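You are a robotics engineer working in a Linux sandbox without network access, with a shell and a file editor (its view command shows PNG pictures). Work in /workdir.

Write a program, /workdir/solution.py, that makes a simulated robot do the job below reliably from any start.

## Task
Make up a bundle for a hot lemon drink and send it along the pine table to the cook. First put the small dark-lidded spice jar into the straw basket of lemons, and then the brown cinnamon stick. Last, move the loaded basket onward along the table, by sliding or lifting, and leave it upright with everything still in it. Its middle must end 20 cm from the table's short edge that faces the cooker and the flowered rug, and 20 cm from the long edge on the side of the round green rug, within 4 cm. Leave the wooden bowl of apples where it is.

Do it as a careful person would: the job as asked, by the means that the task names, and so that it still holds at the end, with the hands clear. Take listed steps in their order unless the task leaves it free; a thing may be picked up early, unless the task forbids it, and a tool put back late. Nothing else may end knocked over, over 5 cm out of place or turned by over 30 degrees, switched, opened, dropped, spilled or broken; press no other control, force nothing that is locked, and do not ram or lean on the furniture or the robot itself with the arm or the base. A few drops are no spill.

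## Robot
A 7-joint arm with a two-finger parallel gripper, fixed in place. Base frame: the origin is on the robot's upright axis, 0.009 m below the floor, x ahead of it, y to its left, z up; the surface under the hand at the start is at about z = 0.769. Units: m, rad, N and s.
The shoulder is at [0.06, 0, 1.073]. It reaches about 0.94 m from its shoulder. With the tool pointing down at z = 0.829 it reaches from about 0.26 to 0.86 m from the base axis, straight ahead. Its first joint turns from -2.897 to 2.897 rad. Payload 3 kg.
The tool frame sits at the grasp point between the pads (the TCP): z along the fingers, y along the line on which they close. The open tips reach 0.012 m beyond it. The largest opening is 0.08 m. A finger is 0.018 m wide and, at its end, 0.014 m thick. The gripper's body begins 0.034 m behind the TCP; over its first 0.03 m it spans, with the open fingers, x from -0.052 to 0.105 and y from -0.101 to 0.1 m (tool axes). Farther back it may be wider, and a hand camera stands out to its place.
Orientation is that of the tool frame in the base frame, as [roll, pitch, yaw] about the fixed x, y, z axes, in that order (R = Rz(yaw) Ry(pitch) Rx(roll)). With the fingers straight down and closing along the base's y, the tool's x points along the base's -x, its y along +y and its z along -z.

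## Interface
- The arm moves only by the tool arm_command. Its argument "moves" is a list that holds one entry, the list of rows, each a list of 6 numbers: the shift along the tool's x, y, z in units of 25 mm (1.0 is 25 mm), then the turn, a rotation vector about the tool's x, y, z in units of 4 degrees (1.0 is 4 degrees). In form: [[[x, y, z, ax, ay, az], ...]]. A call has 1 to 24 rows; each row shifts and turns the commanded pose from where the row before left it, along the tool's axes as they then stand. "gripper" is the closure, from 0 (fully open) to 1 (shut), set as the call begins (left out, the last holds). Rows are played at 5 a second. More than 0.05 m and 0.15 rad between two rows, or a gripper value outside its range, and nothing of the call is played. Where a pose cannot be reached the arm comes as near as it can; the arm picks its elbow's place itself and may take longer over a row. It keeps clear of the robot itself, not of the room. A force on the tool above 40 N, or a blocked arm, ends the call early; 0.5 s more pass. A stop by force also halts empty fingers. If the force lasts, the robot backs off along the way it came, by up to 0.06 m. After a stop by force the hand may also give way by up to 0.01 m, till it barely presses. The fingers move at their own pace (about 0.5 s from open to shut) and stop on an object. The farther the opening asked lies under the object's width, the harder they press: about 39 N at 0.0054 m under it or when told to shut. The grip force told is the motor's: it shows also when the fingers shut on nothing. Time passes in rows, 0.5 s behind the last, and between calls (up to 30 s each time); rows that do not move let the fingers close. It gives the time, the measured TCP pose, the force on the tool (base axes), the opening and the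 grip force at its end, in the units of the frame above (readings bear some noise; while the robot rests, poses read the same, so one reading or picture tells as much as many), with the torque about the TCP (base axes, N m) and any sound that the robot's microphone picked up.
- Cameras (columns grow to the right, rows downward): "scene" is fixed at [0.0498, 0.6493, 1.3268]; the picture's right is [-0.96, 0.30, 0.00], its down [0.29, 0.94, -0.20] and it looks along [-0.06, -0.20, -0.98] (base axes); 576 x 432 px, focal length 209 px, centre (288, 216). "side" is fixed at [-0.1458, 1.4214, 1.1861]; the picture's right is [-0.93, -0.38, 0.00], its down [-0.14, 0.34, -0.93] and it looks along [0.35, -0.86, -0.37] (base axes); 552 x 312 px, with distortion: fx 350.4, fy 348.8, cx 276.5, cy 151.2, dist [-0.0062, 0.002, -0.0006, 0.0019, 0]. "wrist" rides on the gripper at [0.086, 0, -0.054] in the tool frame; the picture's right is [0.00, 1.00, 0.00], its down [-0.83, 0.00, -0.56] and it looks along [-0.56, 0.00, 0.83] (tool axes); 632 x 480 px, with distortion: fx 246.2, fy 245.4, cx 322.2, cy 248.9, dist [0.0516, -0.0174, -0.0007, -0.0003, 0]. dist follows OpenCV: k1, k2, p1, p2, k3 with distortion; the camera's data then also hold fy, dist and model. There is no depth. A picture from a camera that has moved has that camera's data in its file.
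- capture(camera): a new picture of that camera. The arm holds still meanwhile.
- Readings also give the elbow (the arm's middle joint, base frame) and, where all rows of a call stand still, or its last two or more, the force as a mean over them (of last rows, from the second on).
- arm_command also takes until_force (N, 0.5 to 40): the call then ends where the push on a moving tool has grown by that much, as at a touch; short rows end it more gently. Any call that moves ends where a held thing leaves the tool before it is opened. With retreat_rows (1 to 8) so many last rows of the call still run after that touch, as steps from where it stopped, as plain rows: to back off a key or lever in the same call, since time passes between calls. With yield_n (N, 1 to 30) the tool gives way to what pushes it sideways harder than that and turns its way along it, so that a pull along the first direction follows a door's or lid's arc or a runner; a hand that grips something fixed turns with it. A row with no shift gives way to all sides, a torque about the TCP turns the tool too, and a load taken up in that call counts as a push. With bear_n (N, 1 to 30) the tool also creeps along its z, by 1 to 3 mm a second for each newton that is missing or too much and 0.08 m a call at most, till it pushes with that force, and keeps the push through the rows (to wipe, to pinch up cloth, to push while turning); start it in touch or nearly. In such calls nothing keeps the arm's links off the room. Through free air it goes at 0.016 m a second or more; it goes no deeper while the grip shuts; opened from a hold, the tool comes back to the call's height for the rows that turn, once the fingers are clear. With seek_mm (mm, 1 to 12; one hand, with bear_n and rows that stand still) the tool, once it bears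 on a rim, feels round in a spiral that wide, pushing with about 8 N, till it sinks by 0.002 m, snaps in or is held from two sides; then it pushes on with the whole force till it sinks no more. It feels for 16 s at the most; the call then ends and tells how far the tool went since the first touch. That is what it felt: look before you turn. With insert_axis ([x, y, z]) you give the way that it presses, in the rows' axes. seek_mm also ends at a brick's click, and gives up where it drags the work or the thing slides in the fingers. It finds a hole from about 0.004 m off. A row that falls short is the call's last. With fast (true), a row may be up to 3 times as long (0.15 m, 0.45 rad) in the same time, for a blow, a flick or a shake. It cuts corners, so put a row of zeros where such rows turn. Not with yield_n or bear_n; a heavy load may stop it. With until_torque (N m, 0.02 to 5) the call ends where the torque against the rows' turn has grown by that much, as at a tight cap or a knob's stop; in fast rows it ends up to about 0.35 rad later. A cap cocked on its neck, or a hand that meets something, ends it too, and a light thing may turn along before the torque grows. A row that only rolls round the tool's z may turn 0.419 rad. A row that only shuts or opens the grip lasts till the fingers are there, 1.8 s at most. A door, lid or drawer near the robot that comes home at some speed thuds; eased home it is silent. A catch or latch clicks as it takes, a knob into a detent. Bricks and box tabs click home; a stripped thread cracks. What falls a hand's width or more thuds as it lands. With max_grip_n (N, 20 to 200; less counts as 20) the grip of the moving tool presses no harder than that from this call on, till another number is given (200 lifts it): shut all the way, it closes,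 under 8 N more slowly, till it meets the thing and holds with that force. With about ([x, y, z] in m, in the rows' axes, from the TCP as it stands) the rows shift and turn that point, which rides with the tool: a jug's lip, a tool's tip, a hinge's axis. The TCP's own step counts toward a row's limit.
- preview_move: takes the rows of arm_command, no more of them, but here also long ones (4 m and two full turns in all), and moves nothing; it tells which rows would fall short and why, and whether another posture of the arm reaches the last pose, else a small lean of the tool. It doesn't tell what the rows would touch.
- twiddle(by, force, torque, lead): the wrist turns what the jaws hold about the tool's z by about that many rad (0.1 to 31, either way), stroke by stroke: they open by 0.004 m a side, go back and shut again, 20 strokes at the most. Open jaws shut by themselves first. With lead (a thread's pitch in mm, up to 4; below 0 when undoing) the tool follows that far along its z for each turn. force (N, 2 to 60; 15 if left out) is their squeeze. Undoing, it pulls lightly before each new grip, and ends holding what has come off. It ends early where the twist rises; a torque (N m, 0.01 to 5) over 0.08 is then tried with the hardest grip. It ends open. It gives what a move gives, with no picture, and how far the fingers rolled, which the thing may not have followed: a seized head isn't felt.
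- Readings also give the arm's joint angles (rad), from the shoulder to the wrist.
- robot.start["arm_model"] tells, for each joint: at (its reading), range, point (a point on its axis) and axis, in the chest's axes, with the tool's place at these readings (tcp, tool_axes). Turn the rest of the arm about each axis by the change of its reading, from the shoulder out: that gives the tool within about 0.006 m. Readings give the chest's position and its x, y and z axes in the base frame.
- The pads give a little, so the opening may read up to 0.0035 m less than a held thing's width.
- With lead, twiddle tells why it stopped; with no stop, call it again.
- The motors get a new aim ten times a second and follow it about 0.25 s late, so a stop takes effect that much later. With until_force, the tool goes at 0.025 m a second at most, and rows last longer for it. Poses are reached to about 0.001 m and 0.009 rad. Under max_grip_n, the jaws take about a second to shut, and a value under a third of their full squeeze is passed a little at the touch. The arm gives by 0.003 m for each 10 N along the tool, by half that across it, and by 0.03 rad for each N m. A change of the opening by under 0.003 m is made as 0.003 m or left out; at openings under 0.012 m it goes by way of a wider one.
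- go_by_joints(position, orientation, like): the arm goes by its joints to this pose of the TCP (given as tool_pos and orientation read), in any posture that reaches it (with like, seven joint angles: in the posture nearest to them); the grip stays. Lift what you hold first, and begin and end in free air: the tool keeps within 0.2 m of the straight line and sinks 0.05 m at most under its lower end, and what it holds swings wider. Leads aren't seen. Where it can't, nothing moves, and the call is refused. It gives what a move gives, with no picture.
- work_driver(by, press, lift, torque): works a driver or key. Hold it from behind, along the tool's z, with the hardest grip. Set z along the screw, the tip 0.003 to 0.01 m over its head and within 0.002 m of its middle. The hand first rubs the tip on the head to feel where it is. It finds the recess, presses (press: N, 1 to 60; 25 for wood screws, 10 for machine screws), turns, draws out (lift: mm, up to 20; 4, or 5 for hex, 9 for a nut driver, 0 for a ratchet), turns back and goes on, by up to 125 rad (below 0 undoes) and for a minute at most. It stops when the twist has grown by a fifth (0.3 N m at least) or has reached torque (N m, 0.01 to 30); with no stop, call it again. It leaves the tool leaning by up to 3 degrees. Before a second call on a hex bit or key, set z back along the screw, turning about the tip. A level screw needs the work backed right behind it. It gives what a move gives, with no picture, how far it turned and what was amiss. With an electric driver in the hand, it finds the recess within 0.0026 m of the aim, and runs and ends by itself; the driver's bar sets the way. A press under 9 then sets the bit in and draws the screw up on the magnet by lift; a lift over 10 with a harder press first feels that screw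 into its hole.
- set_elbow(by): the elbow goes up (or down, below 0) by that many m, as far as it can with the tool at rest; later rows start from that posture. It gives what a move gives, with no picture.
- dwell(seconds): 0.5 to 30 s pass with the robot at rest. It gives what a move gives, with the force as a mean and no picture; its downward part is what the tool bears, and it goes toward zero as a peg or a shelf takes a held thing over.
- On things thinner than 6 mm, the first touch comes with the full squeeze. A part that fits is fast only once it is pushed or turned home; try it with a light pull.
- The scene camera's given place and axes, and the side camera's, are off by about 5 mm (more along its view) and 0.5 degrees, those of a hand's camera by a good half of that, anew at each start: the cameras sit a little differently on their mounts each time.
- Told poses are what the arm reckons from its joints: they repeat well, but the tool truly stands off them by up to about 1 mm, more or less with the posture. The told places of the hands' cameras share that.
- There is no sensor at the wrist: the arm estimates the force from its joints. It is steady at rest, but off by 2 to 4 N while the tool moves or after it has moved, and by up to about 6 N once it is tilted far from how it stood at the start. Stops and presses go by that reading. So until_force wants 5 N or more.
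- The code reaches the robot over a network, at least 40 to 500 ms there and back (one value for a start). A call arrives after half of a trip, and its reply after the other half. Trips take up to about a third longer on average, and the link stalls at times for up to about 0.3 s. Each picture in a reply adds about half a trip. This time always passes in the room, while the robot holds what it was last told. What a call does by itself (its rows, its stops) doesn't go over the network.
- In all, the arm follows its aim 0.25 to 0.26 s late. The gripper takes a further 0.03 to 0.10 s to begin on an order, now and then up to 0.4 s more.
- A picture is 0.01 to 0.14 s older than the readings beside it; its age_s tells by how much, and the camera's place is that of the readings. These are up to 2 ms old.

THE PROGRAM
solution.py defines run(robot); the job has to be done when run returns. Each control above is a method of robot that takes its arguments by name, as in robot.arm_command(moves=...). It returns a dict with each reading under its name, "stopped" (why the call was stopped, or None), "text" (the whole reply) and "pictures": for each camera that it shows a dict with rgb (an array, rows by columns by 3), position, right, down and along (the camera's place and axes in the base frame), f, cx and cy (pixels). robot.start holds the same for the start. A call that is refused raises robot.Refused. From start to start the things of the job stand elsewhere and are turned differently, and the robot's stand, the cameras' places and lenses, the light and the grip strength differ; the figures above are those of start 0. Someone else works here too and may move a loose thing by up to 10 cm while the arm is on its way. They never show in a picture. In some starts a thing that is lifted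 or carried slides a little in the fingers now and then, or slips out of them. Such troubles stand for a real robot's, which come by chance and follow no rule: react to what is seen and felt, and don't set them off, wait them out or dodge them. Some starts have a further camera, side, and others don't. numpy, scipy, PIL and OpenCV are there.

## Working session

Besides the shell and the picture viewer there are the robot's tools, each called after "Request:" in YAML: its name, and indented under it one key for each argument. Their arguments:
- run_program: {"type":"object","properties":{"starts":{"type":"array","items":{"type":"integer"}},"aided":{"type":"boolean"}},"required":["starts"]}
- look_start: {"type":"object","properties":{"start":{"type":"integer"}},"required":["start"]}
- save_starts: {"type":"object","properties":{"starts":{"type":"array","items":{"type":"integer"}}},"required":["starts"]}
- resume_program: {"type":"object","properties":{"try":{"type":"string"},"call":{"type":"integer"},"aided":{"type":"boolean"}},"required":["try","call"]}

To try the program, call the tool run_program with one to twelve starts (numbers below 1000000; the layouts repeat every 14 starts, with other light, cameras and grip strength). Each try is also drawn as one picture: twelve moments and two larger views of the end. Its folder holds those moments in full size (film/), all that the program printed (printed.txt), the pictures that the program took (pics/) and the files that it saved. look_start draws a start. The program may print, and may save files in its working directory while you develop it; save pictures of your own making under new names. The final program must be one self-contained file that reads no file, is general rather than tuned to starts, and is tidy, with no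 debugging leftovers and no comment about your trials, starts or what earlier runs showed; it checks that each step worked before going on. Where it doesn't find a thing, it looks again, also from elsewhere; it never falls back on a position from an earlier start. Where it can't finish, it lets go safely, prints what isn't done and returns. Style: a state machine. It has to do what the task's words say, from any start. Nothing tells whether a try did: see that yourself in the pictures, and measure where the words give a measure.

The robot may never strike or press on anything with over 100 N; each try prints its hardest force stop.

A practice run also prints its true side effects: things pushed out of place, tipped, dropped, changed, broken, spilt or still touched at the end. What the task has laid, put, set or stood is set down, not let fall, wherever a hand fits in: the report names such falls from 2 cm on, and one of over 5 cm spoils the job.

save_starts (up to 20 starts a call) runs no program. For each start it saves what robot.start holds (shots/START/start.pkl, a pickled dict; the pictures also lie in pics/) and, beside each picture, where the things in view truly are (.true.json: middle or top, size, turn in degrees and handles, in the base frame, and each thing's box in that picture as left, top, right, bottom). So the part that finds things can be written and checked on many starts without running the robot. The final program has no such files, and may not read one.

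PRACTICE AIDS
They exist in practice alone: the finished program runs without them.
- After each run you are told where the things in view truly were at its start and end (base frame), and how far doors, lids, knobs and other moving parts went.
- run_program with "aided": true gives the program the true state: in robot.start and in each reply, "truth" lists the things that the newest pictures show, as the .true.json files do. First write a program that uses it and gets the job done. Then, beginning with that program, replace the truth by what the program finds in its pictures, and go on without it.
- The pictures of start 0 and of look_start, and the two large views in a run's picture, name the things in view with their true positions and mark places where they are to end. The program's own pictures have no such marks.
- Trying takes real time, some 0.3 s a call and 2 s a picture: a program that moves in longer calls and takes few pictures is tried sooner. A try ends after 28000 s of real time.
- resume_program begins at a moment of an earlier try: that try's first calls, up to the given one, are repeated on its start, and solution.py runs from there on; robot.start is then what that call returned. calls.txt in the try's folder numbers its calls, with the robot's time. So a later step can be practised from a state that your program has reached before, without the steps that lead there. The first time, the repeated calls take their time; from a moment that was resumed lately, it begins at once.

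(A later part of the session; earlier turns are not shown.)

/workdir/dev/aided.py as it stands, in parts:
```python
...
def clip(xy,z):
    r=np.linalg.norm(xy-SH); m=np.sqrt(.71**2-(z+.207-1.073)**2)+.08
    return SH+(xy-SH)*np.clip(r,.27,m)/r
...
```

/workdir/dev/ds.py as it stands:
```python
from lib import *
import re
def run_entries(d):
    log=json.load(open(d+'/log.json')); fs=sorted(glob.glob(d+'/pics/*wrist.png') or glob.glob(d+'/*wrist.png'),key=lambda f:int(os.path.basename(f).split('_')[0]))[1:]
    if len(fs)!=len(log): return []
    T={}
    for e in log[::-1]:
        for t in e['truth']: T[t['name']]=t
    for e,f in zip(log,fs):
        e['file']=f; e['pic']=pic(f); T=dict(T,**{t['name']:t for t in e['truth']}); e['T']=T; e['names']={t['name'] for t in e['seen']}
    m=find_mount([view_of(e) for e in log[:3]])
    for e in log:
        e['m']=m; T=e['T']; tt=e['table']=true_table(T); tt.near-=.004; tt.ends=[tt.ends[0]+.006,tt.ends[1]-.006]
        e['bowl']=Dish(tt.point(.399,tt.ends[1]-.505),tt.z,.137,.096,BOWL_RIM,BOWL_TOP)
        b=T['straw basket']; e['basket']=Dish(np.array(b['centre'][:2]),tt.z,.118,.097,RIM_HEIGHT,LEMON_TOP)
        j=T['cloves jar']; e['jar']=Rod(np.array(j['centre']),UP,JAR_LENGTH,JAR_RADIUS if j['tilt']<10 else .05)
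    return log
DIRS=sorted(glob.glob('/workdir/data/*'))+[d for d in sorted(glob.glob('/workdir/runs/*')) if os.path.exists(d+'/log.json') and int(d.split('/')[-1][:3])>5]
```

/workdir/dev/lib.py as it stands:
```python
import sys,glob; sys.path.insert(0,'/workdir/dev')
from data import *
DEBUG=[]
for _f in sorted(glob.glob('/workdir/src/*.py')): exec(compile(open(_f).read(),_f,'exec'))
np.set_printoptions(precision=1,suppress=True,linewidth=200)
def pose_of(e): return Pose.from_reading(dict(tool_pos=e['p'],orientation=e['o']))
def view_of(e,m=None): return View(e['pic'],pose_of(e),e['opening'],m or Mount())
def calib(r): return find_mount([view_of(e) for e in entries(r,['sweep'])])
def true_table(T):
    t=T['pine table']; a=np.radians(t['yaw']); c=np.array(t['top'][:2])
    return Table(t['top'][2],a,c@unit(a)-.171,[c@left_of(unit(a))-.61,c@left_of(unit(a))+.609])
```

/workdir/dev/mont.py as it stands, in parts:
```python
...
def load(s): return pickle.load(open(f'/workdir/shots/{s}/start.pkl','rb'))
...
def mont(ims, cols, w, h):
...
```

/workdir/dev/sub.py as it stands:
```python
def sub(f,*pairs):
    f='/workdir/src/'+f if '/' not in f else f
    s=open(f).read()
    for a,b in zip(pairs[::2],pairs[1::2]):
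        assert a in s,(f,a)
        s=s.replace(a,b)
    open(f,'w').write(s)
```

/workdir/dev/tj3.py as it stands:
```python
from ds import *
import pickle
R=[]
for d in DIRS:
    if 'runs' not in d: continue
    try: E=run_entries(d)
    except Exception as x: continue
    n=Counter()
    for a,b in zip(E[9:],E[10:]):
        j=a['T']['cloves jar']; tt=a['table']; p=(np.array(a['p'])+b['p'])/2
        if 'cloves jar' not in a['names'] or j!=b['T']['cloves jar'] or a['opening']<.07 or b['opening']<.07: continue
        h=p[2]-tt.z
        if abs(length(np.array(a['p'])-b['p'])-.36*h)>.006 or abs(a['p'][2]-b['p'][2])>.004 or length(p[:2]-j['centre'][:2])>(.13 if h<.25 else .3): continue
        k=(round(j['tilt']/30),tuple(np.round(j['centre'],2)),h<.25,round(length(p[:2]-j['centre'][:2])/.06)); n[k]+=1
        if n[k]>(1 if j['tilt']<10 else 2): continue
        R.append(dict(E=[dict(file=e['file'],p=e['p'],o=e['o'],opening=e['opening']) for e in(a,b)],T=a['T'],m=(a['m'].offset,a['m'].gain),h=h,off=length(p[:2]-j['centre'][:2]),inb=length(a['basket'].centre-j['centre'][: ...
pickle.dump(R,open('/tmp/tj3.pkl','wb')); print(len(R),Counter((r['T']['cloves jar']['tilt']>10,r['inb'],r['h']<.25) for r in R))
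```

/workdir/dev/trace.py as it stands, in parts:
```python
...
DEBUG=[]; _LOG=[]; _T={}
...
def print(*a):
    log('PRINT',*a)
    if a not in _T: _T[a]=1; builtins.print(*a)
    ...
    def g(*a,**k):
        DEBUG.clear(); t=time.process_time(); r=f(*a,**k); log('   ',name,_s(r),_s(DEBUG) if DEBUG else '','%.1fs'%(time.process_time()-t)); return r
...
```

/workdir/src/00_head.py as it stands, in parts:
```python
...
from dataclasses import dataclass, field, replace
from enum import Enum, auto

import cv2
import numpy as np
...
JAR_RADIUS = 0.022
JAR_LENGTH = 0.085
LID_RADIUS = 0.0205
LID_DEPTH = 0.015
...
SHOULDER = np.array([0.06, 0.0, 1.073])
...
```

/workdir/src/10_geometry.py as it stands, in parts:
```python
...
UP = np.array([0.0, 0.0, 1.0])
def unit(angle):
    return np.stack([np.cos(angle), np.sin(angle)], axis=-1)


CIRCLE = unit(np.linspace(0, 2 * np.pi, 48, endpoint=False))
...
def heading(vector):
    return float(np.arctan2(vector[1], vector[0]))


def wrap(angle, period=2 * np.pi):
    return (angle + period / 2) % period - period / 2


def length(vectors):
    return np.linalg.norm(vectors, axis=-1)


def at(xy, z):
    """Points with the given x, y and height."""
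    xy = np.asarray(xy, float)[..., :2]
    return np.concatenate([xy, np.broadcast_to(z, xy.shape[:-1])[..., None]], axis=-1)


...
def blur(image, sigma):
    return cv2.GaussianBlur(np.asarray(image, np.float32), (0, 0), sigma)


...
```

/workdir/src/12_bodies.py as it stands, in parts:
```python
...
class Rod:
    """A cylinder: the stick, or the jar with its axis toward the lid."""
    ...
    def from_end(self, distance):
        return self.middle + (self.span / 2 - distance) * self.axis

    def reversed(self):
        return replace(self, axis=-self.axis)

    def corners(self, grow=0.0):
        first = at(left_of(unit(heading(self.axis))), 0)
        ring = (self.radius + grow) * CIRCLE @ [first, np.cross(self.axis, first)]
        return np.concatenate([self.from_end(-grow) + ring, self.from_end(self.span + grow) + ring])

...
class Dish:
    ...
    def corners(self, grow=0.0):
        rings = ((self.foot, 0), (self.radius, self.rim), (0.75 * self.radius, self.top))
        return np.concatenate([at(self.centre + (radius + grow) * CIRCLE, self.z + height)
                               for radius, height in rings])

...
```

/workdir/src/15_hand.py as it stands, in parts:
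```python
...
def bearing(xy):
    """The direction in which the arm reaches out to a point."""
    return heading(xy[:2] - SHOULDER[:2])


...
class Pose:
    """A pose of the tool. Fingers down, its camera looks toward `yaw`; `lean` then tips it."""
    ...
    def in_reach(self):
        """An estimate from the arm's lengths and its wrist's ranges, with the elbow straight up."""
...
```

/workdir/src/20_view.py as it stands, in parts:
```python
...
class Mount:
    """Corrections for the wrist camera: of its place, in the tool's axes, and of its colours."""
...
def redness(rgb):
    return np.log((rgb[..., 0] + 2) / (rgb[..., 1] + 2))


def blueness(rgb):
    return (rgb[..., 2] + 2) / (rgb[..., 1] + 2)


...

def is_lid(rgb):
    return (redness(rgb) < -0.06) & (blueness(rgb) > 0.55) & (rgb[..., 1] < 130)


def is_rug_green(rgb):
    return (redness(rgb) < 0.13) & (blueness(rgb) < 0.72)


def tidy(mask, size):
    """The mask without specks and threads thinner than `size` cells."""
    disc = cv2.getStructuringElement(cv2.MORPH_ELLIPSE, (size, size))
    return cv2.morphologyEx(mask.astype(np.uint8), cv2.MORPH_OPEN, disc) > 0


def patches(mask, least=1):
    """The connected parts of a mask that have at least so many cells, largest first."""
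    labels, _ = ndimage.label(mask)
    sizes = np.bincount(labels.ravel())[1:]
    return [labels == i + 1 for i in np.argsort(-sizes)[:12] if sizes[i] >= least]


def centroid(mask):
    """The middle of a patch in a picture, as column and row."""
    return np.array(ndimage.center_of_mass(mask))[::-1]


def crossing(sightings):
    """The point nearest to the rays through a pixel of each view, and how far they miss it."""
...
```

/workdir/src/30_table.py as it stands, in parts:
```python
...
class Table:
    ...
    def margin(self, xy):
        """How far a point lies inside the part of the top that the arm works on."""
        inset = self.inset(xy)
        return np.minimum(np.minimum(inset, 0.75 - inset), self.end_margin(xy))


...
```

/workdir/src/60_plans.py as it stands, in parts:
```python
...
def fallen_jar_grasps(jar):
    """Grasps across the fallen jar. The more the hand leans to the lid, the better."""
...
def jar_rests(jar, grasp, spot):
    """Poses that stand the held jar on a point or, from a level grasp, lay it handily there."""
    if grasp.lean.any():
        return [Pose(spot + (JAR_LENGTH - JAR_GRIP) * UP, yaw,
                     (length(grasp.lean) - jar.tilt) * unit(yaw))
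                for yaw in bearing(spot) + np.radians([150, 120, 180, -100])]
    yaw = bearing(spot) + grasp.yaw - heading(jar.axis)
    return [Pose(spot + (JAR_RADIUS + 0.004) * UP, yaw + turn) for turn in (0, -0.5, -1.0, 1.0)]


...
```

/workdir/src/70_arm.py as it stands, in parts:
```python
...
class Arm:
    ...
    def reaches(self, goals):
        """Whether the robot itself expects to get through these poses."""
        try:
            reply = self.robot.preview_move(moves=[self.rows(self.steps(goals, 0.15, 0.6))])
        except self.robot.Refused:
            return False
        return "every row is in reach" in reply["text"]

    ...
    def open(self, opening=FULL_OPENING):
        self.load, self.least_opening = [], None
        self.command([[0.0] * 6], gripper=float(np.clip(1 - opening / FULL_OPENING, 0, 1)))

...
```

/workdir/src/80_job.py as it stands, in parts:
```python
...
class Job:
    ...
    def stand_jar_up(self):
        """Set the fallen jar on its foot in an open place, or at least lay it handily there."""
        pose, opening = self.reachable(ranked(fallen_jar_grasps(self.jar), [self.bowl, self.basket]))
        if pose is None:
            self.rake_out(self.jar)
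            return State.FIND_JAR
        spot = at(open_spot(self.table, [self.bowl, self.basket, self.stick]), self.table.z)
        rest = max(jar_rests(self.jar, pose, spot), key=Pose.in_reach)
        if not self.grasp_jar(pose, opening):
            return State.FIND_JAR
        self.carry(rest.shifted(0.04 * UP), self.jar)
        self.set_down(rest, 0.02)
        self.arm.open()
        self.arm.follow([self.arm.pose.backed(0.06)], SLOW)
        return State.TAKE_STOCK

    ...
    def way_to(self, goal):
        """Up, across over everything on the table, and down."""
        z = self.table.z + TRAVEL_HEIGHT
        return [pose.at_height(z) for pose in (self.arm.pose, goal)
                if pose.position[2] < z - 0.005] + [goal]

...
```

View /tmp/a.png

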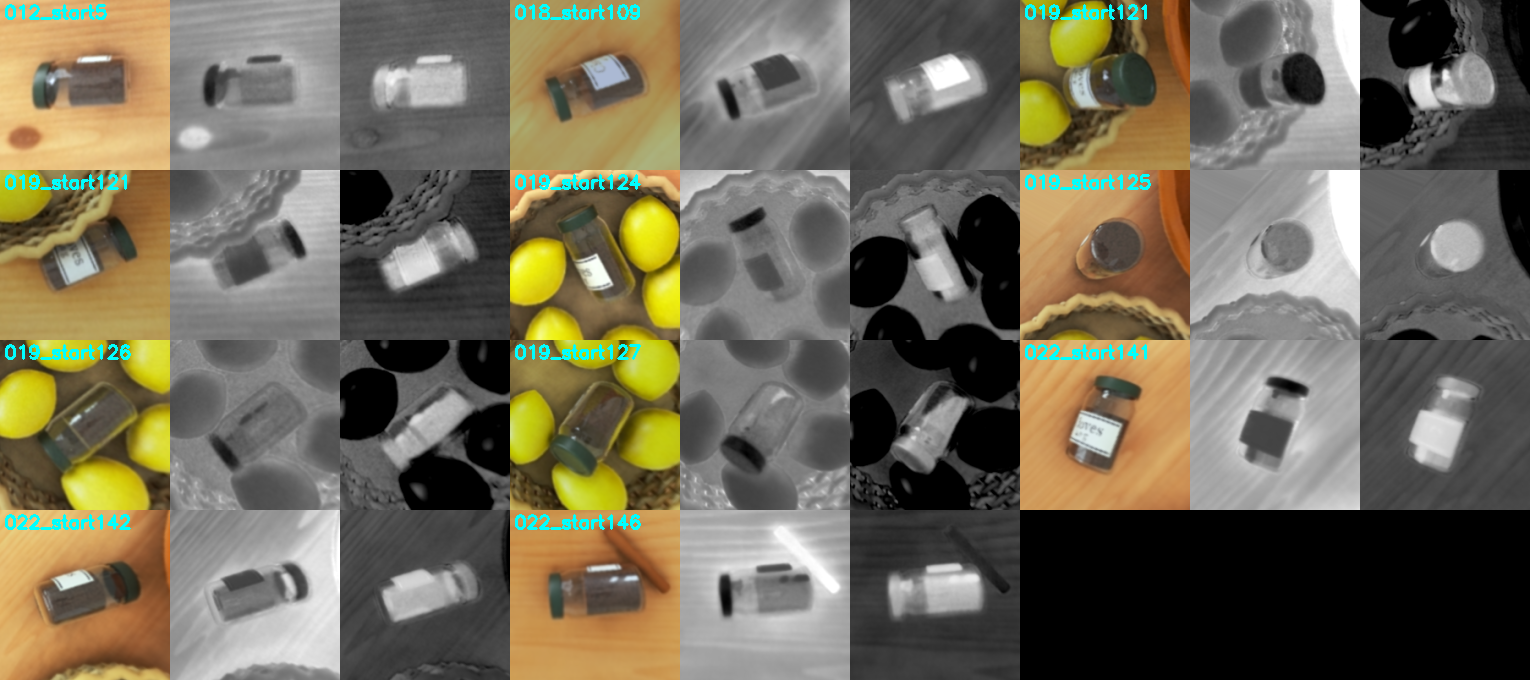

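```bash
cd /workdir && cp src/40_jar.py /tmp/40_old.py && cat > src/40_jar.py <<'E'
# ------------------------------------------------------------------ the jar


def patch_over_table(view, table, test):
    """The largest patch of a colour and of a jar's size that shows whole over the table."""
    inner = ndimage.binary_erosion(view.clear)
    for patch in patches(tidy(test(blur(view.rgb, 0.8)) & view.clear, 3), 30):
        spot = view.spot(centroid(patch), table.z + 0.06)
        area = patch.sum() * ((spot - view.position) @ view.axes[2] / view.focal[0]) ** 2
        if table.margin(spot[:2]) > -0.03 and 4e-4 < area < 0.01 and inner[patch].all():
            return ndimage.binary_fill_holes(ndimage.binary_dilation(patch))
    return None


def sight(views, table, test):
    """Where two or more views agree on such a patch, and each of them with its patch."""
    sightings = [(view, patch_over_table(view, table, test)) for view in views]
    sightings = [(view, patch) for view, patch in sightings if patch is not None]
    if len(sightings) > 1:
        point, miss = crossing([(view, centroid(patch)) for view, patch in sightings])
        if miss < 0.025 * length(point - views[0].position) and -0.02 < point[2] - table.z < 0.14:
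            return point, sightings
    return None, []


def overlap(sightings, corners):
    """From 0 to 1, how well the patches match the outlines of a body."""
    outlines = [(view.outline(corners), patch) for view, patch in sightings]
    return np.mean([(body & patch).sum() / (body | patch).sum() for body, patch in outlines])


def coloured(view, corners, test):
    """The share of a body's outline that has a colour."""
    outline = view.outline(corners) & view.clear
    return test(view.rgb[outline]).sum() / max(outline.sum(), 1)


def lid_of(jar):
    return Rod(jar.from_end(LID_DEPTH / 2), jar.axis, LID_DEPTH, LID_RADIUS).corners(-0.001)


def find_jar_by_lid(views, table):
    """The jar if it stands upright, else None."""
    lid, sightings = sight(views, table, is_lid)
    if lid is None or lid[2] - table.z < 0.8 * JAR_LENGTH:
        return None
    jar = Rod(lid - (JAR_LENGTH - LID_DEPTH) / 2 * UP, UP, JAR_LENGTH, JAR_RADIUS)
    DEBUG.append(overlap(sightings, lid_of(jar)))
    return jar if overlap(sightings, lid_of(jar)) > 0.75 else None


def find_jar_by_outline(views, table):
    """The jar lying, propped up or on its head (which is handled as upright), or None."""
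    middle, sightings = sight(views, table, is_jar)
    if middle is None:
        return None

    def match(jar):
        lid = np.mean([coloured(view, lid_of(jar), is_greenish) for view, _ in sightings])
        return overlap(sightings, jar.corners(-0.003)) + 0.2 * lid

    def seen_at(height):
        return np.mean([view.spot(centroid(patch), table.z + height)
                        for view, patch in sightings], axis=0)

    poses = [(seen_at(JAR_RADIUS), at(way, 0)) for way in CIRCLE]
    if middle[2] - table.z > JAR_RADIUS + 0.008:
        poses += [(seen_at(0.9 * JAR_LENGTH) - 0.4 * JAR_LENGTH * UP, UP)]
        poses += [(middle, at(np.sin(tilt) * way, np.cos(tilt)))
                  for tilt in np.arange(0.4, 2.1, 0.4) for way in CIRCLE[::3]]
    jar = max((Rod(*pose, JAR_LENGTH, JAR_RADIUS) for pose in poses), key=match)

    # The clear neck and the lid may be missing from the patch.
    jar = max((replace(each, middle=each.middle + shift * at(each.axis, 0))
               for each in (jar, jar.reversed()) for shift in np.arange(0, 0.02, 0.003)), key=match)
    DEBUG.append(match(jar))
    return jar if match(jar) > 0.55 else None


def find_jar(views, table):
    return find_jar_by_lid(views, table) or find_jar_by_outline(views, table)


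def jar_stays(view, table, jar):
    """Whether the view shows the jar where it was found."""
    lying = jar.middle[2] < table.z + 0.4 * JAR_LENGTH
    DEBUG.append(coloured(view, jar.corners(-0.006) if lying else lid_of(jar), is_jar))
    return coloured(view, jar.corners(-0.006) if lying else lid_of(jar), is_jar) > 0.7


E
cd dev && python - <<'E'
from sub import sub
sub('20_view.py','''def is_rug_green(rgb):''','''def is_greenish(rgb):
    return (redness(rgb) < 0.02) & (blueness(rgb) > 0.55) & (rgb[..., 1] < 130)


def is_jar(rgb):
    return blueness(rgb) > np.where(rgb[..., 1] < 130, 0.74, 0.88)


def is_rug_green(rgb):''','np.argsort(-sizes)[:12]','np.argsort(-sizes)[:30]')
E
sed -e "s/ or length(p\[:2\]-j\['centre'\]\[:2\])>(.13 if h<.25 else .3)//; s/'cloves jar' not in a\['names'\] or //; s/tj3.pkl/tj5.pkl/" tj3.py > tj5.py && python tj5.py; cat > tj6.py <<'E'
from ds import *
import pickle,time
from multiprocessing import Pool
R=pickle.load(open('/tmp/tj5.pkl','rb'))
if len(sys.argv)>1: R=[r for r in R if r['T']['cloves jar']['tilt']>10]
def one(r):
    V=[view_of(dict(e,pic=pic(e['file'])),Mount(*r['m'])) for e in r['E']]; tt=true_table(r['T']); tt.z-=.002; j=r['T']['cloves jar']; DEBUG.clear()
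    t=time.time(); a=find_jar_by_lid(V,tt); b=a or find_jar_by_outline(V,tt)
    return dict(f=r['E'][0]['file'][14:-10],tilt=j['tilt'],inb=bool(r['inb']),close=bool(r['h']<.25),off=r['off'],how='lid' if a else 'out' if b else None,err=(b.middle-j['centre'])*1e3 if b else None,t=np.degrees(b.tilt) if b else None,dh=np.degrees(wrap(heading(b.axis)-np.radians(j['yaw']+90),np.pi)) if b else None,h=np.degrees(heading(b.axis)) if b else None,dbg=np.round(DEBUG,2).tolist(),dt=time.time()-t)
with Pool(2) as p: O=p.map(one,R)
print(sorted(Counter((o['tilt']>10,o['close'],bool(o['off']<.1),str(o['how'])) for o in O).items()), max(o['dt'] for o in O))
for o in O:
    if o['tilt']>10 and o['off']<.1 or o['how'] and length(o['err'][:2])>(4 if o['close'] and o['off']<.06 else 25) or o['close'] and o['off']<.06 and o['how']!='lid':
        print(o['f'],'t',o['tilt'],'B' if o['inb'] else '-','close' if o['close'] else 'far','%.2f'%o['off'],o['how'],o['err'],'t%.0f h%.0f dh%.0f'%(o['t'],o['h'],o['dh']) if o['how'] else '',o['dbg'])
print('lid overlap',np.sort([o['dbg'][0]*100 for o in O if o['tilt']<10 and o['dbg'] and o['off']<.06 and o['close']])[:10])
E
python tj6.py
```

```text
917 Counter({(False, np.False_, np.True_): 322, (False, np.True_, np.True_): 305, (False, np.True_, np.False_): 112, (False, np.False_, np.False_): 69, (True, np.False_, np.True_): 49, (True, np.True_, np.True_): 24, (True, np.False_, np.False_): 21, (True, np.True_, np.False_): 15})
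[((False, False, False, 'None'), 90), ((False, False, False, 'lid'), 80), ((False, False, False, 'out'), 7), ((False, False, True, 'lid'), 4), ((False, True, False, 'None'), 244), ((False, True, False, 'lid'), 19), ((False, True, False, 'out'), 24), ((False, True, True, 'None'), 3), ((False, True, True, 'lid'), 335), ((False, True, True, 'out'), 2), ((True, False, False, 'None'), 16), ((True, False, False, 'out'), 18), ((True, False, True, 'None'), 1), ((True, False, True, 'out'), 1), ((True, True, False, 'None'), 25), ((True, True, False, 'lid'), 1), ((True, True, False, 'out'), 7), ((True, True, True, 'None'), 2), ((True, True, True, 'lid'), 1), ((True, True, True, 'out'), 37)] 0.422837495803833
006_start8/pics/157 t 0 B far 0.34 out [  91.7 -183.2   50.5] t115 h135 dh65 [0.62]
006_start8/pics/174 t 0 B far 0.15 out [ 101.4 -173.2   18.9] t69 h-68 dh42 [0.63]
006_start8/pics/179 t 0 B far 0.18 out [ 100.8 -171.7   23.4] t92 h112 dh42 [0.61]
012_start10/pics/263 t 0 B close 0.02 lid [-0.1 -4.8  1.7] t0 h0 dh-38 [0.89]
012_start4/pics/100 t 0 B close 0.36 out [-166.9  110.1   32.4] t111 h45 dh36 [0.56]
012_start5/pics/093 t 90 - close 0.08 out [-2.5 -3.7 -2. ] t90 h-90 dh-3 [0.9]
012_start5/pics/098 t 90 - close 0.02 out [-2.7 -2.2 -2. ] t90 h-90 dh-3 [0.94]
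012_start5/pics/158 t 0 B close 0.33 out [ 90.9 -38.  -28. ] t90 h-15 dh33 [0.62]
013_start19/pics/090 t 0 B close 0.33 out [ 96.  -36.9 -28. ] t90 h-15 dh79 [0.59]
013_start5/pics/027 t 0 - close 0.25 out [126.2 338.7 -23. ] t90 h68 dh-1 [0.58]
014_start103/pics/027 t 0 - close 0.24 out [125.3 336.2 -23. ] t90 h68 dh-1 [0.63]
014_start103/pics/085 t 0 B close 0.02 lid [-4.6 -1.2  0.6] t0 h0 dh-86 [0.91]
014_start103/pics/090 t 0 B close 0.33 out [ 86.4 -36.  -28. ] t90 h-15 dh79 [0.6]
014_start103/pics/146 t 0 B close 0.02 lid [-2.  -3.7  1. ] t0 h0 dh-86 [0.9]
018_start109/pics/100 t 90 - close 0.03 out [ 1.8 -1.4 -3. ] t90 h-68 dh3 [0.92]
018_start109/pics/167 t 90 - close 0.07 out [ 2.4  5.4 -3. ] t90 h105 dh3 [0.95]
018_start109/pics/171 t 90 - close 0.01 out [ 1.6  2.2 -3. ] t90 h105 dh3 [0.95]
018_start109/pics/192 t 90 - close 0.03 out [ 0.7 -0.1 -3. ] t90 h105 dh-4 [0.92]
018_start109/pics/203 t 90 - close 0.02 out [ 0.5  1.7 -3. ] t90 h105 dh-4 [0.93]
018_start109/pics/223 t 90 - close 0.01 out [ 2.5  1.6 -3. ] t90 h120 dh4 [0.99]
018_start119/pics/027 t 0 - close 0.29 out [-116.   326.8  -23. ] t90 h105 dh-19 [0.57]
019_start121/pics/089 t 44 B close 0.02 lid [-18.1  17.  -10.3] t0 h0 dh-75 [0.86]
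019_start121/pics/118 t 90 - close 0.03 out [ 1.2  0.3 -2. ] t90 h112 dh-1 [0.88]
019_start121/pics/129 t 90 - close 0.03 out [ 0.4  2.3 -2. ] t90 h112 dh-1 [0.88]
019_start123/pics/179 t 0 B close 0.03 lid [-1.  -4.   1.9] t0 h0 dh-52 [0.89]
019_start124/pics/095 t 90 B close 0.02 None None  []
019_start124/pics/099 t 90 B close 0.02 None None  []
019_start124/pics/119 t 90 B close 0.26 out [-24.7 201.5  53.6] t111 h22 dh-6 [0.58]
019_start124/pics/192 t 90 B close 0.04 out [-9.3 -2.6 -6. ] t90 h-150 dh-4 [0.79]
019_start124/pics/198 t 90 B close 0.02 out [-6.6 -1.1 -6. ] t90 h-150 dh-4 [0.81]
019_start125/pics/106 t 180 - close 0.07 out [-1.9 -1.6 -1.5] t180 h-180 dh7 [0.79]
019_start125/pics/110 t 180 - far 0.06 None None  []
019_start125/pics/142 t 180 - close 0.05 out [ 2.6 -1.  26.7] t134 h22 dh29 [0.71]
019_start125/pics/155 t 180 - far 0.08 out [-1.8 -2.5 34.3] t23 h-68 dh-61 [0.75]
019_start126/pics/097 t 90 B close 0.03 out [ 8.4  1.2 -7. ] t90 h-60 dh-9 [0.83]
019_start126/pics/101 t 90 B close 0.03 out [ 6.4  3.5 -7. ] t90 h-53 dh-2 [0.84]
019_start126/pics/107 t 90 B close 0.03 out [ 7.9  1.  -7. ] t90 h-60 dh-9 [0.83]
019_start126/pics/111 t 90 B close 0.03 out [ 6.6  3.5 -7. ] t90 h-53 dh-2 [0.83]
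019_start126/pics/207 t 90 B close 0.02 out [ 1.7  3.1 -7. ] t90 h-53 dh-1 [0.85]
019_start126/pics/211 t 90 B close 0.09 out [ 6.8  2.  -7. ] t90 h-53 dh-1 [0.85]
019_start126/pics/224 t 90 B far 0.55 out [-11.8  23.9  -7. ] t90 h-60 dh-8 [0.72]
019_start126/pics/237 t 90 B close 0.03 out [-1.6  4.1 -7. ] t90 h-53 dh-1 [0.86]
019_start127/pics/092 t 0 - close 0.02 lid [-0.1 -4.   3.5] t0 h0 dh44 [0.83]
019_start127/pics/112 t 66 B close 0.03 out [ 14.2   4.8 -22. ] t90 h-38 dh13 [0.81]
019_start127/pics/116 t 66 B close 0.03 out [ 13.9   5.2 -22. ] t90 h-38 dh13 [0.82]
019_start127/pics/167 t 66 B close 0.02 out [ 13.7   5.  -22. ] t90 h-38 dh8 [0.82]
019_start127/pics/171 t 66 B far 0.27 out [ 24.6 -11.5 -22. ] t90 h-38 dh8 [0.33, 0.87]
019_start127/pics/190 t 66 B close 0.02 out [ 11.6   5.6 -22. ] t90 h-30 dh13 [0.84]
019_start127/pics/218 t 68 B close 0.01 out [  5.2   6.4 -21. ] t90 h-30 dh7 [0.79]
020_start131/pics/029 t 0 - close 0.23 out [ 33.8 -36.5 -23. ] t90 h-30 dh82 [0.57]
020_start131/pics/120 t 0 B close 0.34 out [ 45.6 -27.5 -28. ] t90 h-15 dh-84 [0.56]
020_start134/pics/131 t 0 B close 0.04 None None  [0.39, 0.35]
020_start134/pics/191 t 0 B close 0.01 None None  [0.59]
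021_start136/pics/113 t 0 - far 0.33 out [-111.1  476.3   63.4] t23 h22 dh9 [0.59]
021_start137/pics/079 t 0 - close 0.04 out [ 0.  -3.1 16.7] t115 h23 dh2 [0.74, 0.74]
021_start137/pics/123 t 0 - close 0.03 out [ 2.2 -1.8 18.6] t115 h23 dh12 [0.75, 0.74]
021_start137/pics/151 t 0 B close 0.38 out [-16.3 -20.1  18.4] t69 h45 dh9 [0.61, 0.68]
022_start141/pics/120 t 90 - close 0.08 out [-5.4 -1.5 -2. ] t90 h158 dh-2 [0.92]
022_start141/pics/125 t 90 - close 0.03 out [-2.6 -2.1 -2. ] t90 h158 dh-2 [0.93]
022_start141/pics/155 t 90 - close 0.02 out [ 5.1  0.6 -2. ] t90 h23 dh3 [0.91]
022_start141/pics/184 t 90 - close 0.02 out [ 4.9  0.4 -2. ] t90 h23 dh0 [0.93]
022_start141/pics/212 t 90 - close 0.01 out [ 5.2 -0.3 -2. ] t90 h23 dh-2 [0.91]
022_start141/pics/241 t 90 - close 0.01 out [ 5.   0.3 -2. ] t90 h23 dh2 [0.91]
022_start141/pics/269 t 90 - close 0.02 out [ 5.2  0.7 -2. ] t90 h23 dh-0 [0.92]
022_start141/pics/352 t 90 - close 0.02 out [ 5.4 -0.9 -2. ] t90 h15 dh-3 [0.91]
022_start142/pics/134 t 90 - close 0.02 out [-2.2  0.9 -2. ] t90 h105 dh-2 [0.89]
022_start142/pics/138 t 90 - close 0.03 out [-2.8 -0.2 -2. ] t90 h105 dh-2 [0.93]
022_start145/pics/154 t 0 B close 0.33 out [ 80.1 -34.3 -28. ] t90 h-15 dh-49 [0.59]
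022_start146/pics/106 t 90 - close 0.02 out [-4. -2. -2.] t90 h-83 dh2 [0.94]
022_start146/pics/243 t 0 B close 0.02 lid [-2.3 -3.3  0.4] t0 h0 dh41 [0.89]
lid overlap [39. 59. 74. 75. 76. 76. 76. 77. 77. 77.]
```

```bash
cd /workdir/dev && python - <<'E'
from sub import sub
sub('40_jar.py','lid_of(jar)) > 0.75','lid_of(jar)) > 0.55','match(jar) > 0.55','match(jar) > 0.7',
'''        return overlap(sightings, jar.corners(-0.003)) + 0.2 * lid
''','''        return overlap(sightings, jar.corners(-0.003)) + 0.2 * (lid if jar.tilt else 0.5)
''')
E
cat > tj7.py <<'E'
from ds import *
import pickle
from mont import mont
R=pickle.load(open('/tmp/tj5.pkl','rb')); ims=[]
for k in sys.argv[1:]:
    r=[r for r in R if k in r['E'][0]['file']][0]; tt=true_table(r['T']); j=r['T']['cloves jar']
    for e in r['E']:
        v=view_of(dict(e,pic=pic(e['file'])),Mount(*r['m'])); im=np.clip(v.rgb,0,255).astype(np.uint8)
        m=tidy(is_jar(blur(v.rgb,.8))&v.clear,3); im[m]=im[m]//2+np.uint8([0,0,127]); p=patch_over_table(v,tt,is_jar)
        if p is not None: im[p&~ndimage.binary_erosion(p)]=[255,0,0]
        im[~v.clear]//=2; ims.append((k,im))
cv2.imwrite('/tmp/a.png',mont(ims,4,420,320)[...,::-1])
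E
python tj7.py 019_start124/pics/095 006_start8/pics/174 013_start19/pics/090 014_start103/pics/027 019_start125/pics/110 021_start137/pics/079
```

```text
(no output)
```

View /tmp/a.png

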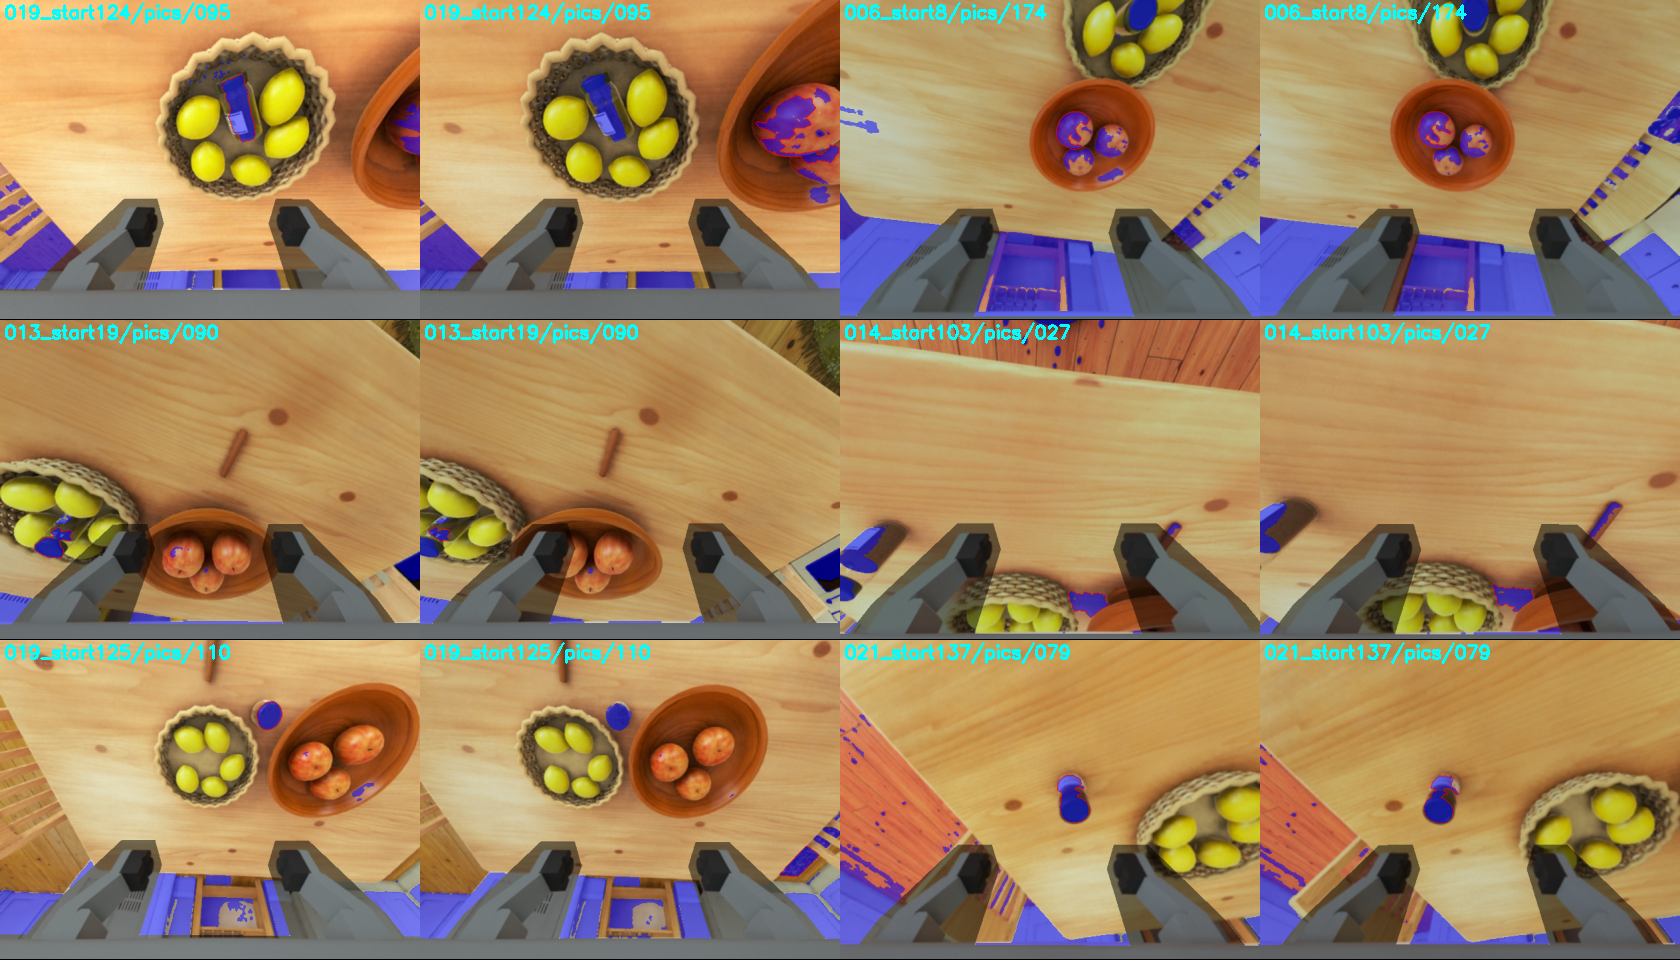

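```bash
cd /workdir/dev && python - <<'E'
from sub import sub
sub('20_view.py','return blueness(rgb) > np.where(rgb[..., 1] < 130, 0.74, 0.88)','return (redness(rgb) < 0.4) & (blueness(rgb) > np.where(rgb[..., 1] < 130, 0.72, 0.86))')
sub('30_table.py','0.75 - inset','0.65 - inset')
E
python tj6.py | grep -v "t 90 - close.* out .*\[0.[89]"
```

```text
[((False, False, False, 'None'), 94), ((False, False, False, 'lid'), 83), ((False, False, True, 'lid'), 4), ((False, True, False, 'None'), 245), ((False, True, False, 'lid'), 39), ((False, True, False, 'out'), 3), ((False, True, True, 'None'), 2), ((False, True, True, 'lid'), 338), ((True, False, False, 'None'), 19), ((True, False, False, 'out'), 15), ((True, False, True, 'out'), 2), ((True, True, False, 'None'), 26), ((True, True, False, 'lid'), 1), ((True, True, False, 'out'), 6), ((True, True, True, 'None'), 3), ((True, True, True, 'lid'), 1), ((True, True, True, 'out'), 36)] 0.4000415802001953
012_start10/pics/263 t 0 B close 0.02 lid [-0.1 -4.8  1.7] t0 h0 dh-38 [0.89]
014_start103/pics/027 t 0 - close 0.24 out [129.3 330.7 -23. ] t90 h-75 dh37 [0.7]
014_start103/pics/085 t 0 B close 0.02 lid [-4.6 -1.2  0.6] t0 h0 dh-86 [0.91]
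014_start103/pics/146 t 0 B close 0.02 lid [-2.  -3.7  1. ] t0 h0 dh-86 [0.9]
018_start109/pics/203 t 90 - close 0.02 None None  []
019_start121/pics/089 t 44 B close 0.02 lid [-18.1  17.  -10.3] t0 h0 dh-75 [0.86]
019_start123/pics/179 t 0 B close 0.03 lid [-1.  -4.   1.9] t0 h0 dh-52 [0.89]
019_start124/pics/095 t 90 B close 0.02 out [-8.4 -5.6 -6. ] t90 h-158 dh-6 [0.73]
019_start124/pics/099 t 90 B close 0.02 out [ 0.6 -2.3 -6. ] t90 h-158 dh-6 [0.84]
019_start124/pics/192 t 90 B close 0.04 None None  [0.56]
019_start124/pics/198 t 90 B close 0.02 None None  []
019_start125/pics/106 t 180 - close 0.07 out [-1.9 -1.7 -1.5] t0 h0 dh7 [0.88]
019_start125/pics/110 t 180 - far 0.06 out [-1.7 -2.2 -1.5] t0 h0 dh7 [0.84]
019_start125/pics/142 t 180 - close 0.05 out [-7.2 -4.5 -1.5] t0 h0 dh7 [0.74]
019_start125/pics/155 t 180 - far 0.08 out [-1.8 -2.6 -1.5] t0 h0 dh7 [0.81]
019_start126/pics/097 t 90 B close 0.03 out [ 8.3  1.1 -7. ] t90 h-53 dh-2 [0.84]
019_start126/pics/101 t 90 B close 0.03 out [ 6.4  3.5 -7. ] t90 h-53 dh-2 [0.84]
019_start126/pics/107 t 90 B close 0.03 out [ 7.8  1.  -7. ] t90 h-53 dh-2 [0.84]
019_start126/pics/111 t 90 B close 0.03 out [ 6.6  3.3 -7. ] t90 h-53 dh-2 [0.84]
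019_start126/pics/207 t 90 B close 0.02 out [ 1.6  3.  -7. ] t90 h-53 dh-1 [0.87]
019_start126/pics/211 t 90 B close 0.09 out [ 6.6  1.8 -7. ] t90 h-53 dh-1 [0.87]
019_start126/pics/237 t 90 B close 0.03 out [-1.4  3.5 -7. ] t90 h-53 dh-1 [0.88]
019_start127/pics/092 t 0 - close 0.02 lid [-0.1 -4.   3.5] t0 h0 dh44 [0.83]
019_start127/pics/112 t 66 B close 0.03 out [ 14.3   4.6 -22. ] t90 h-38 dh13 [0.82]
019_start127/pics/116 t 66 B close 0.03 out [ 13.9   5.1 -22. ] t90 h-38 dh13 [0.83]
019_start127/pics/167 t 66 B close 0.02 out [ 13.5   4.9 -22. ] t90 h-38 dh8 [0.83]
019_start127/pics/171 t 66 B far 0.27 out [ 24.4 -11.5 -22. ] t90 h-38 dh8 [0.33, 0.89]
019_start127/pics/190 t 66 B close 0.02 out [ 11.4   5.5 -22. ] t90 h-30 dh13 [0.86]
019_start127/pics/218 t 68 B close 0.01 out [  5.6   6.  -21. ] t90 h-23 dh14 [0.81]
020_start134/pics/131 t 0 B close 0.04 None None  [0.39, 0.38]
020_start134/pics/191 t 0 B close 0.01 lid [-6.5 -5.6  5.1] t0 h0 dh87 [0.59]
022_start146/pics/243 t 0 B close 0.02 lid [-2.3 -3.3  0.4] t0 h0 dh41 [0.89]
lid overlap [39. 59. 74. 75. 76. 76. 76. 77. 77. 77.]
```

```bash
cd /workdir/dev && python tj7.py 018_start109/pics/203 019_start124/pics/198 019_start124/pics/192 014_start103/pics/027
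```

```text
(no output)
```

View /tmp/a.png

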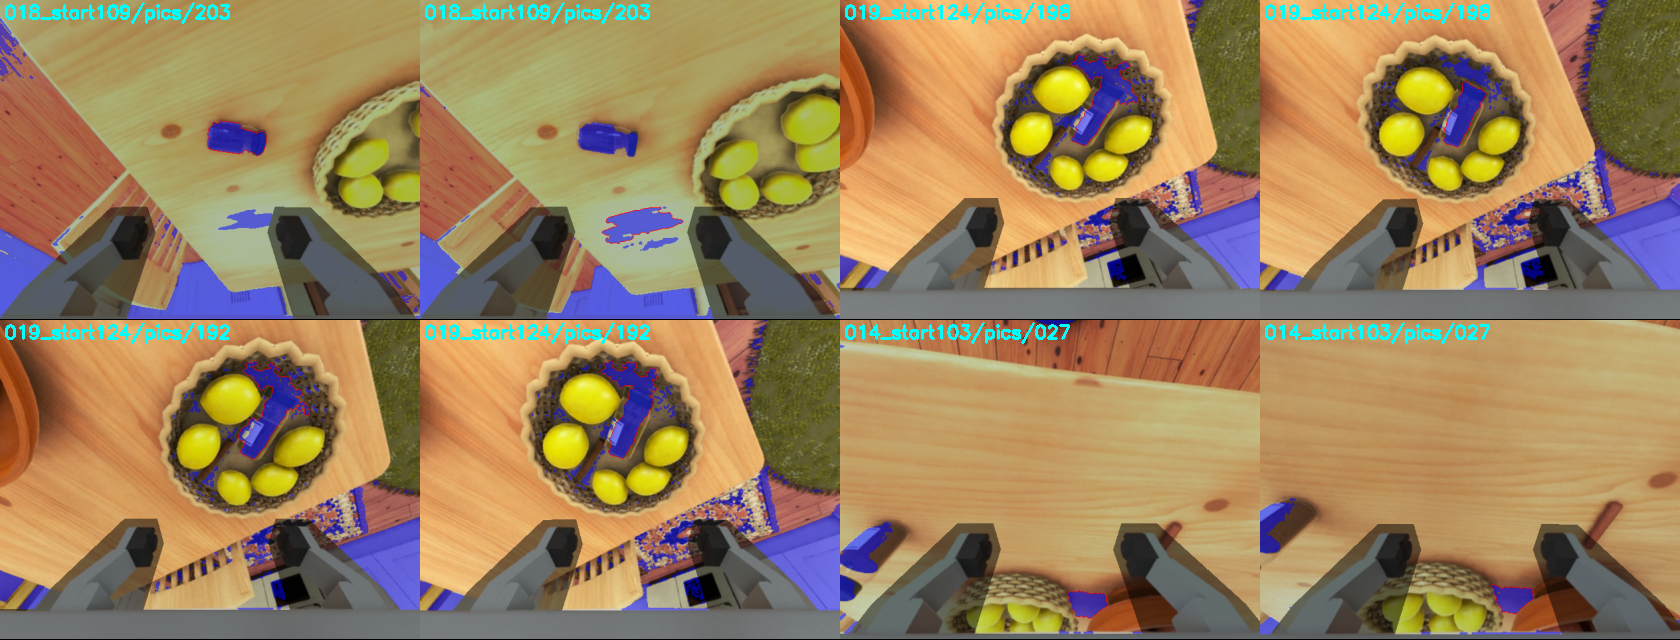

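```bash
cd /workdir/dev && python - <<'E'
from sub import sub
sub('00_head.py','from enum import Enum, auto\n','from enum import Enum, auto\nfrom functools import partial\n')
sub('20_view.py','''def is_jar(rgb):
    return (redness(rgb) < 0.4) & (blueness(rgb) > np.where(rgb[..., 1] < 130, 0.72, 0.86))''','''def is_jar(rgb, least=0.72):
    return (redness(rgb) < 0.35) & (blueness(rgb) > least + 0.15 * (rgb[..., 1] > 130))''',
'''def is_lid(rgb):
    return (redness(rgb) < -0.06) &''','''def is_lid(rgb, most=-0.06):
    return (redness(rgb) < most) &''','''def is_greenish(rgb):
    return (redness(rgb) < 0.02) & (blueness(rgb) > 0.55) & (rgb[..., 1] < 130)


''','')
sub('40_jar.py','''def find_jar_by_outline(views, table):
    """The jar lying, propped up or on its head (which is handled as upright), or None."""
    middle, sightings = sight(views, table, is_jar)
    if middle is None:
        return None

    def match(jar):
        lid = np.mean([coloured(view, lid_of(jar), is_greenish) for view, _ in sightings])
''','''def fit_jar_outline(views, table, test):
    """A score and the jar: lying, propped up, or on its head, which is handled as upright."""
    middle, sightings = sight(views, table, test)
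    if middle is None:
        return 0.0, None

    def match(jar):
        lid = np.mean([coloured(view, lid_of(jar), partial(is_lid, most=0.02))
                       for view, _ in sightings])
''','''    return jar if match(jar) > 0.7 else None
''','''    return match(jar), jar


def find_jar_by_outline(views, table):
    fits = [fit_jar_outline(views, table, partial(is_jar, least=least))
            for least in (0.72, 0.76, 0.8)]
    score, jar = max(fits, key=lambda fit: fit[0])
    return jar if score > 0.73 else None
''')
sub('60_plans.py','''    yaw = bearing(spot) + grasp.yaw - heading(jar.axis)
    return [Pose(spot + (JAR_RADIUS + 0.004) * UP, yaw + turn) for turn in (0, -0.5, -1.0, 1.0)]
''','''    yaw = bearing(spot) + grasp.yaw - heading(jar.axis)
    return [Pose(spot + (JAR_RADIUS + 0.004) * UP, yaw + turn) for turn in (1.3, -1.3)]
''','or, from a level grasp, lay it handily there.','or, from a level grasp, lay it crosswise.')
sub('80_job.py','''        rest = max(jar_rests(self.jar, pose, spot), key=Pose.in_reach)
        if not''','''        rest = max(jar_rests(self.jar, pose, spot),
                   key=lambda each: (each.in_reach(), self.arm.reaches(self.way_to(each))))
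        if not''')
E
python tj6.py | grep -v "t 90 - close.* out .*\[0.[89]" | grep -v "t 0 .*lid"; cat > tj8.py <<'E'
from ds import *
for dist in (.44,.48,.53,.58,.62):
    spot=at(SHOULDER[:2]+[dist,0],.76); out=[]
    for turn in (0,1.3,-1.3):
        jar=Rod(spot+JAR_RADIUS*UP,at(unit(turn),0),JAR_LENGTH,JAR_RADIUS); g=fallen_jar_grasps(jar)[0][1]; out.append(bool(g.in_reach()))
    print(dist,out,[bool(p.in_reach()) for p in jar_rests(jar,g,spot)])
E
python tj8.py
```

```text
[((False, False, False, 'None'), 94), ((False, False, False, 'lid'), 83), ((False, False, True, 'lid'), 4), ((False, True, False, 'None'), 248), ((False, True, False, 'lid'), 39), ((False, True, True, 'None'), 2), ((False, True, True, 'lid'), 338), ((True, False, False, 'None'), 18), ((True, False, False, 'out'), 16), ((True, False, True, 'out'), 2), ((True, True, False, 'None'), 27), ((True, True, False, 'lid'), 1), ((True, True, False, 'out'), 5), ((True, True, True, 'lid'), 1), ((True, True, True, 'out'), 39)] 1.131725549697876
018_start109/pics/223 t 90 - close 0.01 out [ 2.5  2.1 -3. ] t90 h120 dh4 [1.0, 0.97, 0.91]
019_start121/pics/089 t 44 B close 0.02 lid [-18.1  17.  -10.3] t0 h0 dh-75 [0.86]
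019_start124/pics/095 t 90 B close 0.02 out [-4. -3. -6.] t90 h-158 dh-6 [0.72, 0.81]
019_start124/pics/099 t 90 B close 0.02 out [ 0.4 -2.2 -6. ] t90 h-158 dh-6 [0.84, 0.78, 0.68]
019_start124/pics/192 t 90 B close 0.04 out [-8.9 -2.  -6. ] t90 h-143 dh3 [0.57, 0.76]
019_start124/pics/198 t 90 B close 0.02 out [-6.9 -0.9 -6. ] t90 h-143 dh3 [0.77]
019_start125/pics/106 t 180 - close 0.07 out [-1.7 -1.7 -1.5] t0 h0 dh7 [0.88, 0.89, 0.9]
019_start125/pics/110 t 180 - far 0.06 out [-1.8 -2.1 -1.5] t0 h0 dh7 [0.85, 0.88, 0.89]
019_start125/pics/142 t 180 - close 0.05 out [-6.9 -4.6 -1.5] t0 h0 dh7 [0.74, 0.71, 0.68]
019_start125/pics/155 t 180 - far 0.08 out [-2.  -2.1 -1.5] t0 h0 dh7 [0.81, 0.84, 0.85]
019_start126/pics/097 t 90 B close 0.03 out [ 8.3  1.1 -7. ] t90 h-53 dh-2 [0.84, 0.82, 0.79]
019_start126/pics/101 t 90 B close 0.03 out [ 6.4  3.5 -7. ] t90 h-53 dh-2 [0.84, 0.82, 0.78]
019_start126/pics/107 t 90 B close 0.03 out [ 7.8  1.  -7. ] t90 h-53 dh-2 [0.84, 0.82, 0.79]
019_start126/pics/111 t 90 B close 0.03 out [ 6.6  3.3 -7. ] t90 h-53 dh-2 [0.84, 0.82, 0.79]
019_start126/pics/207 t 90 B close 0.02 out [ 1.6  3.  -7. ] t90 h-53 dh-1 [0.87, 0.84, 0.76]
019_start126/pics/211 t 90 B close 0.09 out [ 6.6  1.8 -7. ] t90 h-53 dh-1 [0.87, 0.82, 0.76]
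019_start126/pics/237 t 90 B close 0.03 out [-1.4  3.5 -7. ] t90 h-53 dh-1 [0.88, 0.84, 0.78]
019_start127/pics/112 t 66 B close 0.03 out [ 14.3   4.6 -22. ] t90 h-38 dh13 [0.82, 0.77, 0.63]
019_start127/pics/116 t 66 B close 0.03 out [ 13.9   5.1 -22. ] t90 h-38 dh13 [0.83, 0.79, 0.63]
019_start127/pics/167 t 66 B close 0.02 out [ 13.5   4.9 -22. ] t90 h-38 dh8 [0.83, 0.78, 0.6]
019_start127/pics/171 t 66 B far 0.27 out [ 24.4 -11.5 -22. ] t90 h-38 dh8 [0.33, 0.89, 0.85, 0.81]
019_start127/pics/190 t 66 B close 0.02 out [ 11.4   5.5 -22. ] t90 h-30 dh13 [0.86, 0.82, 0.65]
019_start127/pics/218 t 68 B close 0.01 out [  5.6   6.  -21. ] t90 h-23 dh14 [0.81, 0.77, 0.7]
020_start134/pics/131 t 0 B close 0.04 None None  [0.39, 0.38, 0.36, 0.34]
lid overlap [39. 59. 74. 75. 76. 76. 76. 77. 77. 77.]
0.44 [True, True, True] [True, True, True, True]
0.48 [True, True, True] [True, True, True, True]
0.53 [True, True, True] [True, True, True, True]
0.58 [False, True, True] [True, True, True, True]
0.62 [False, True, True] [True, True, True, True]
```

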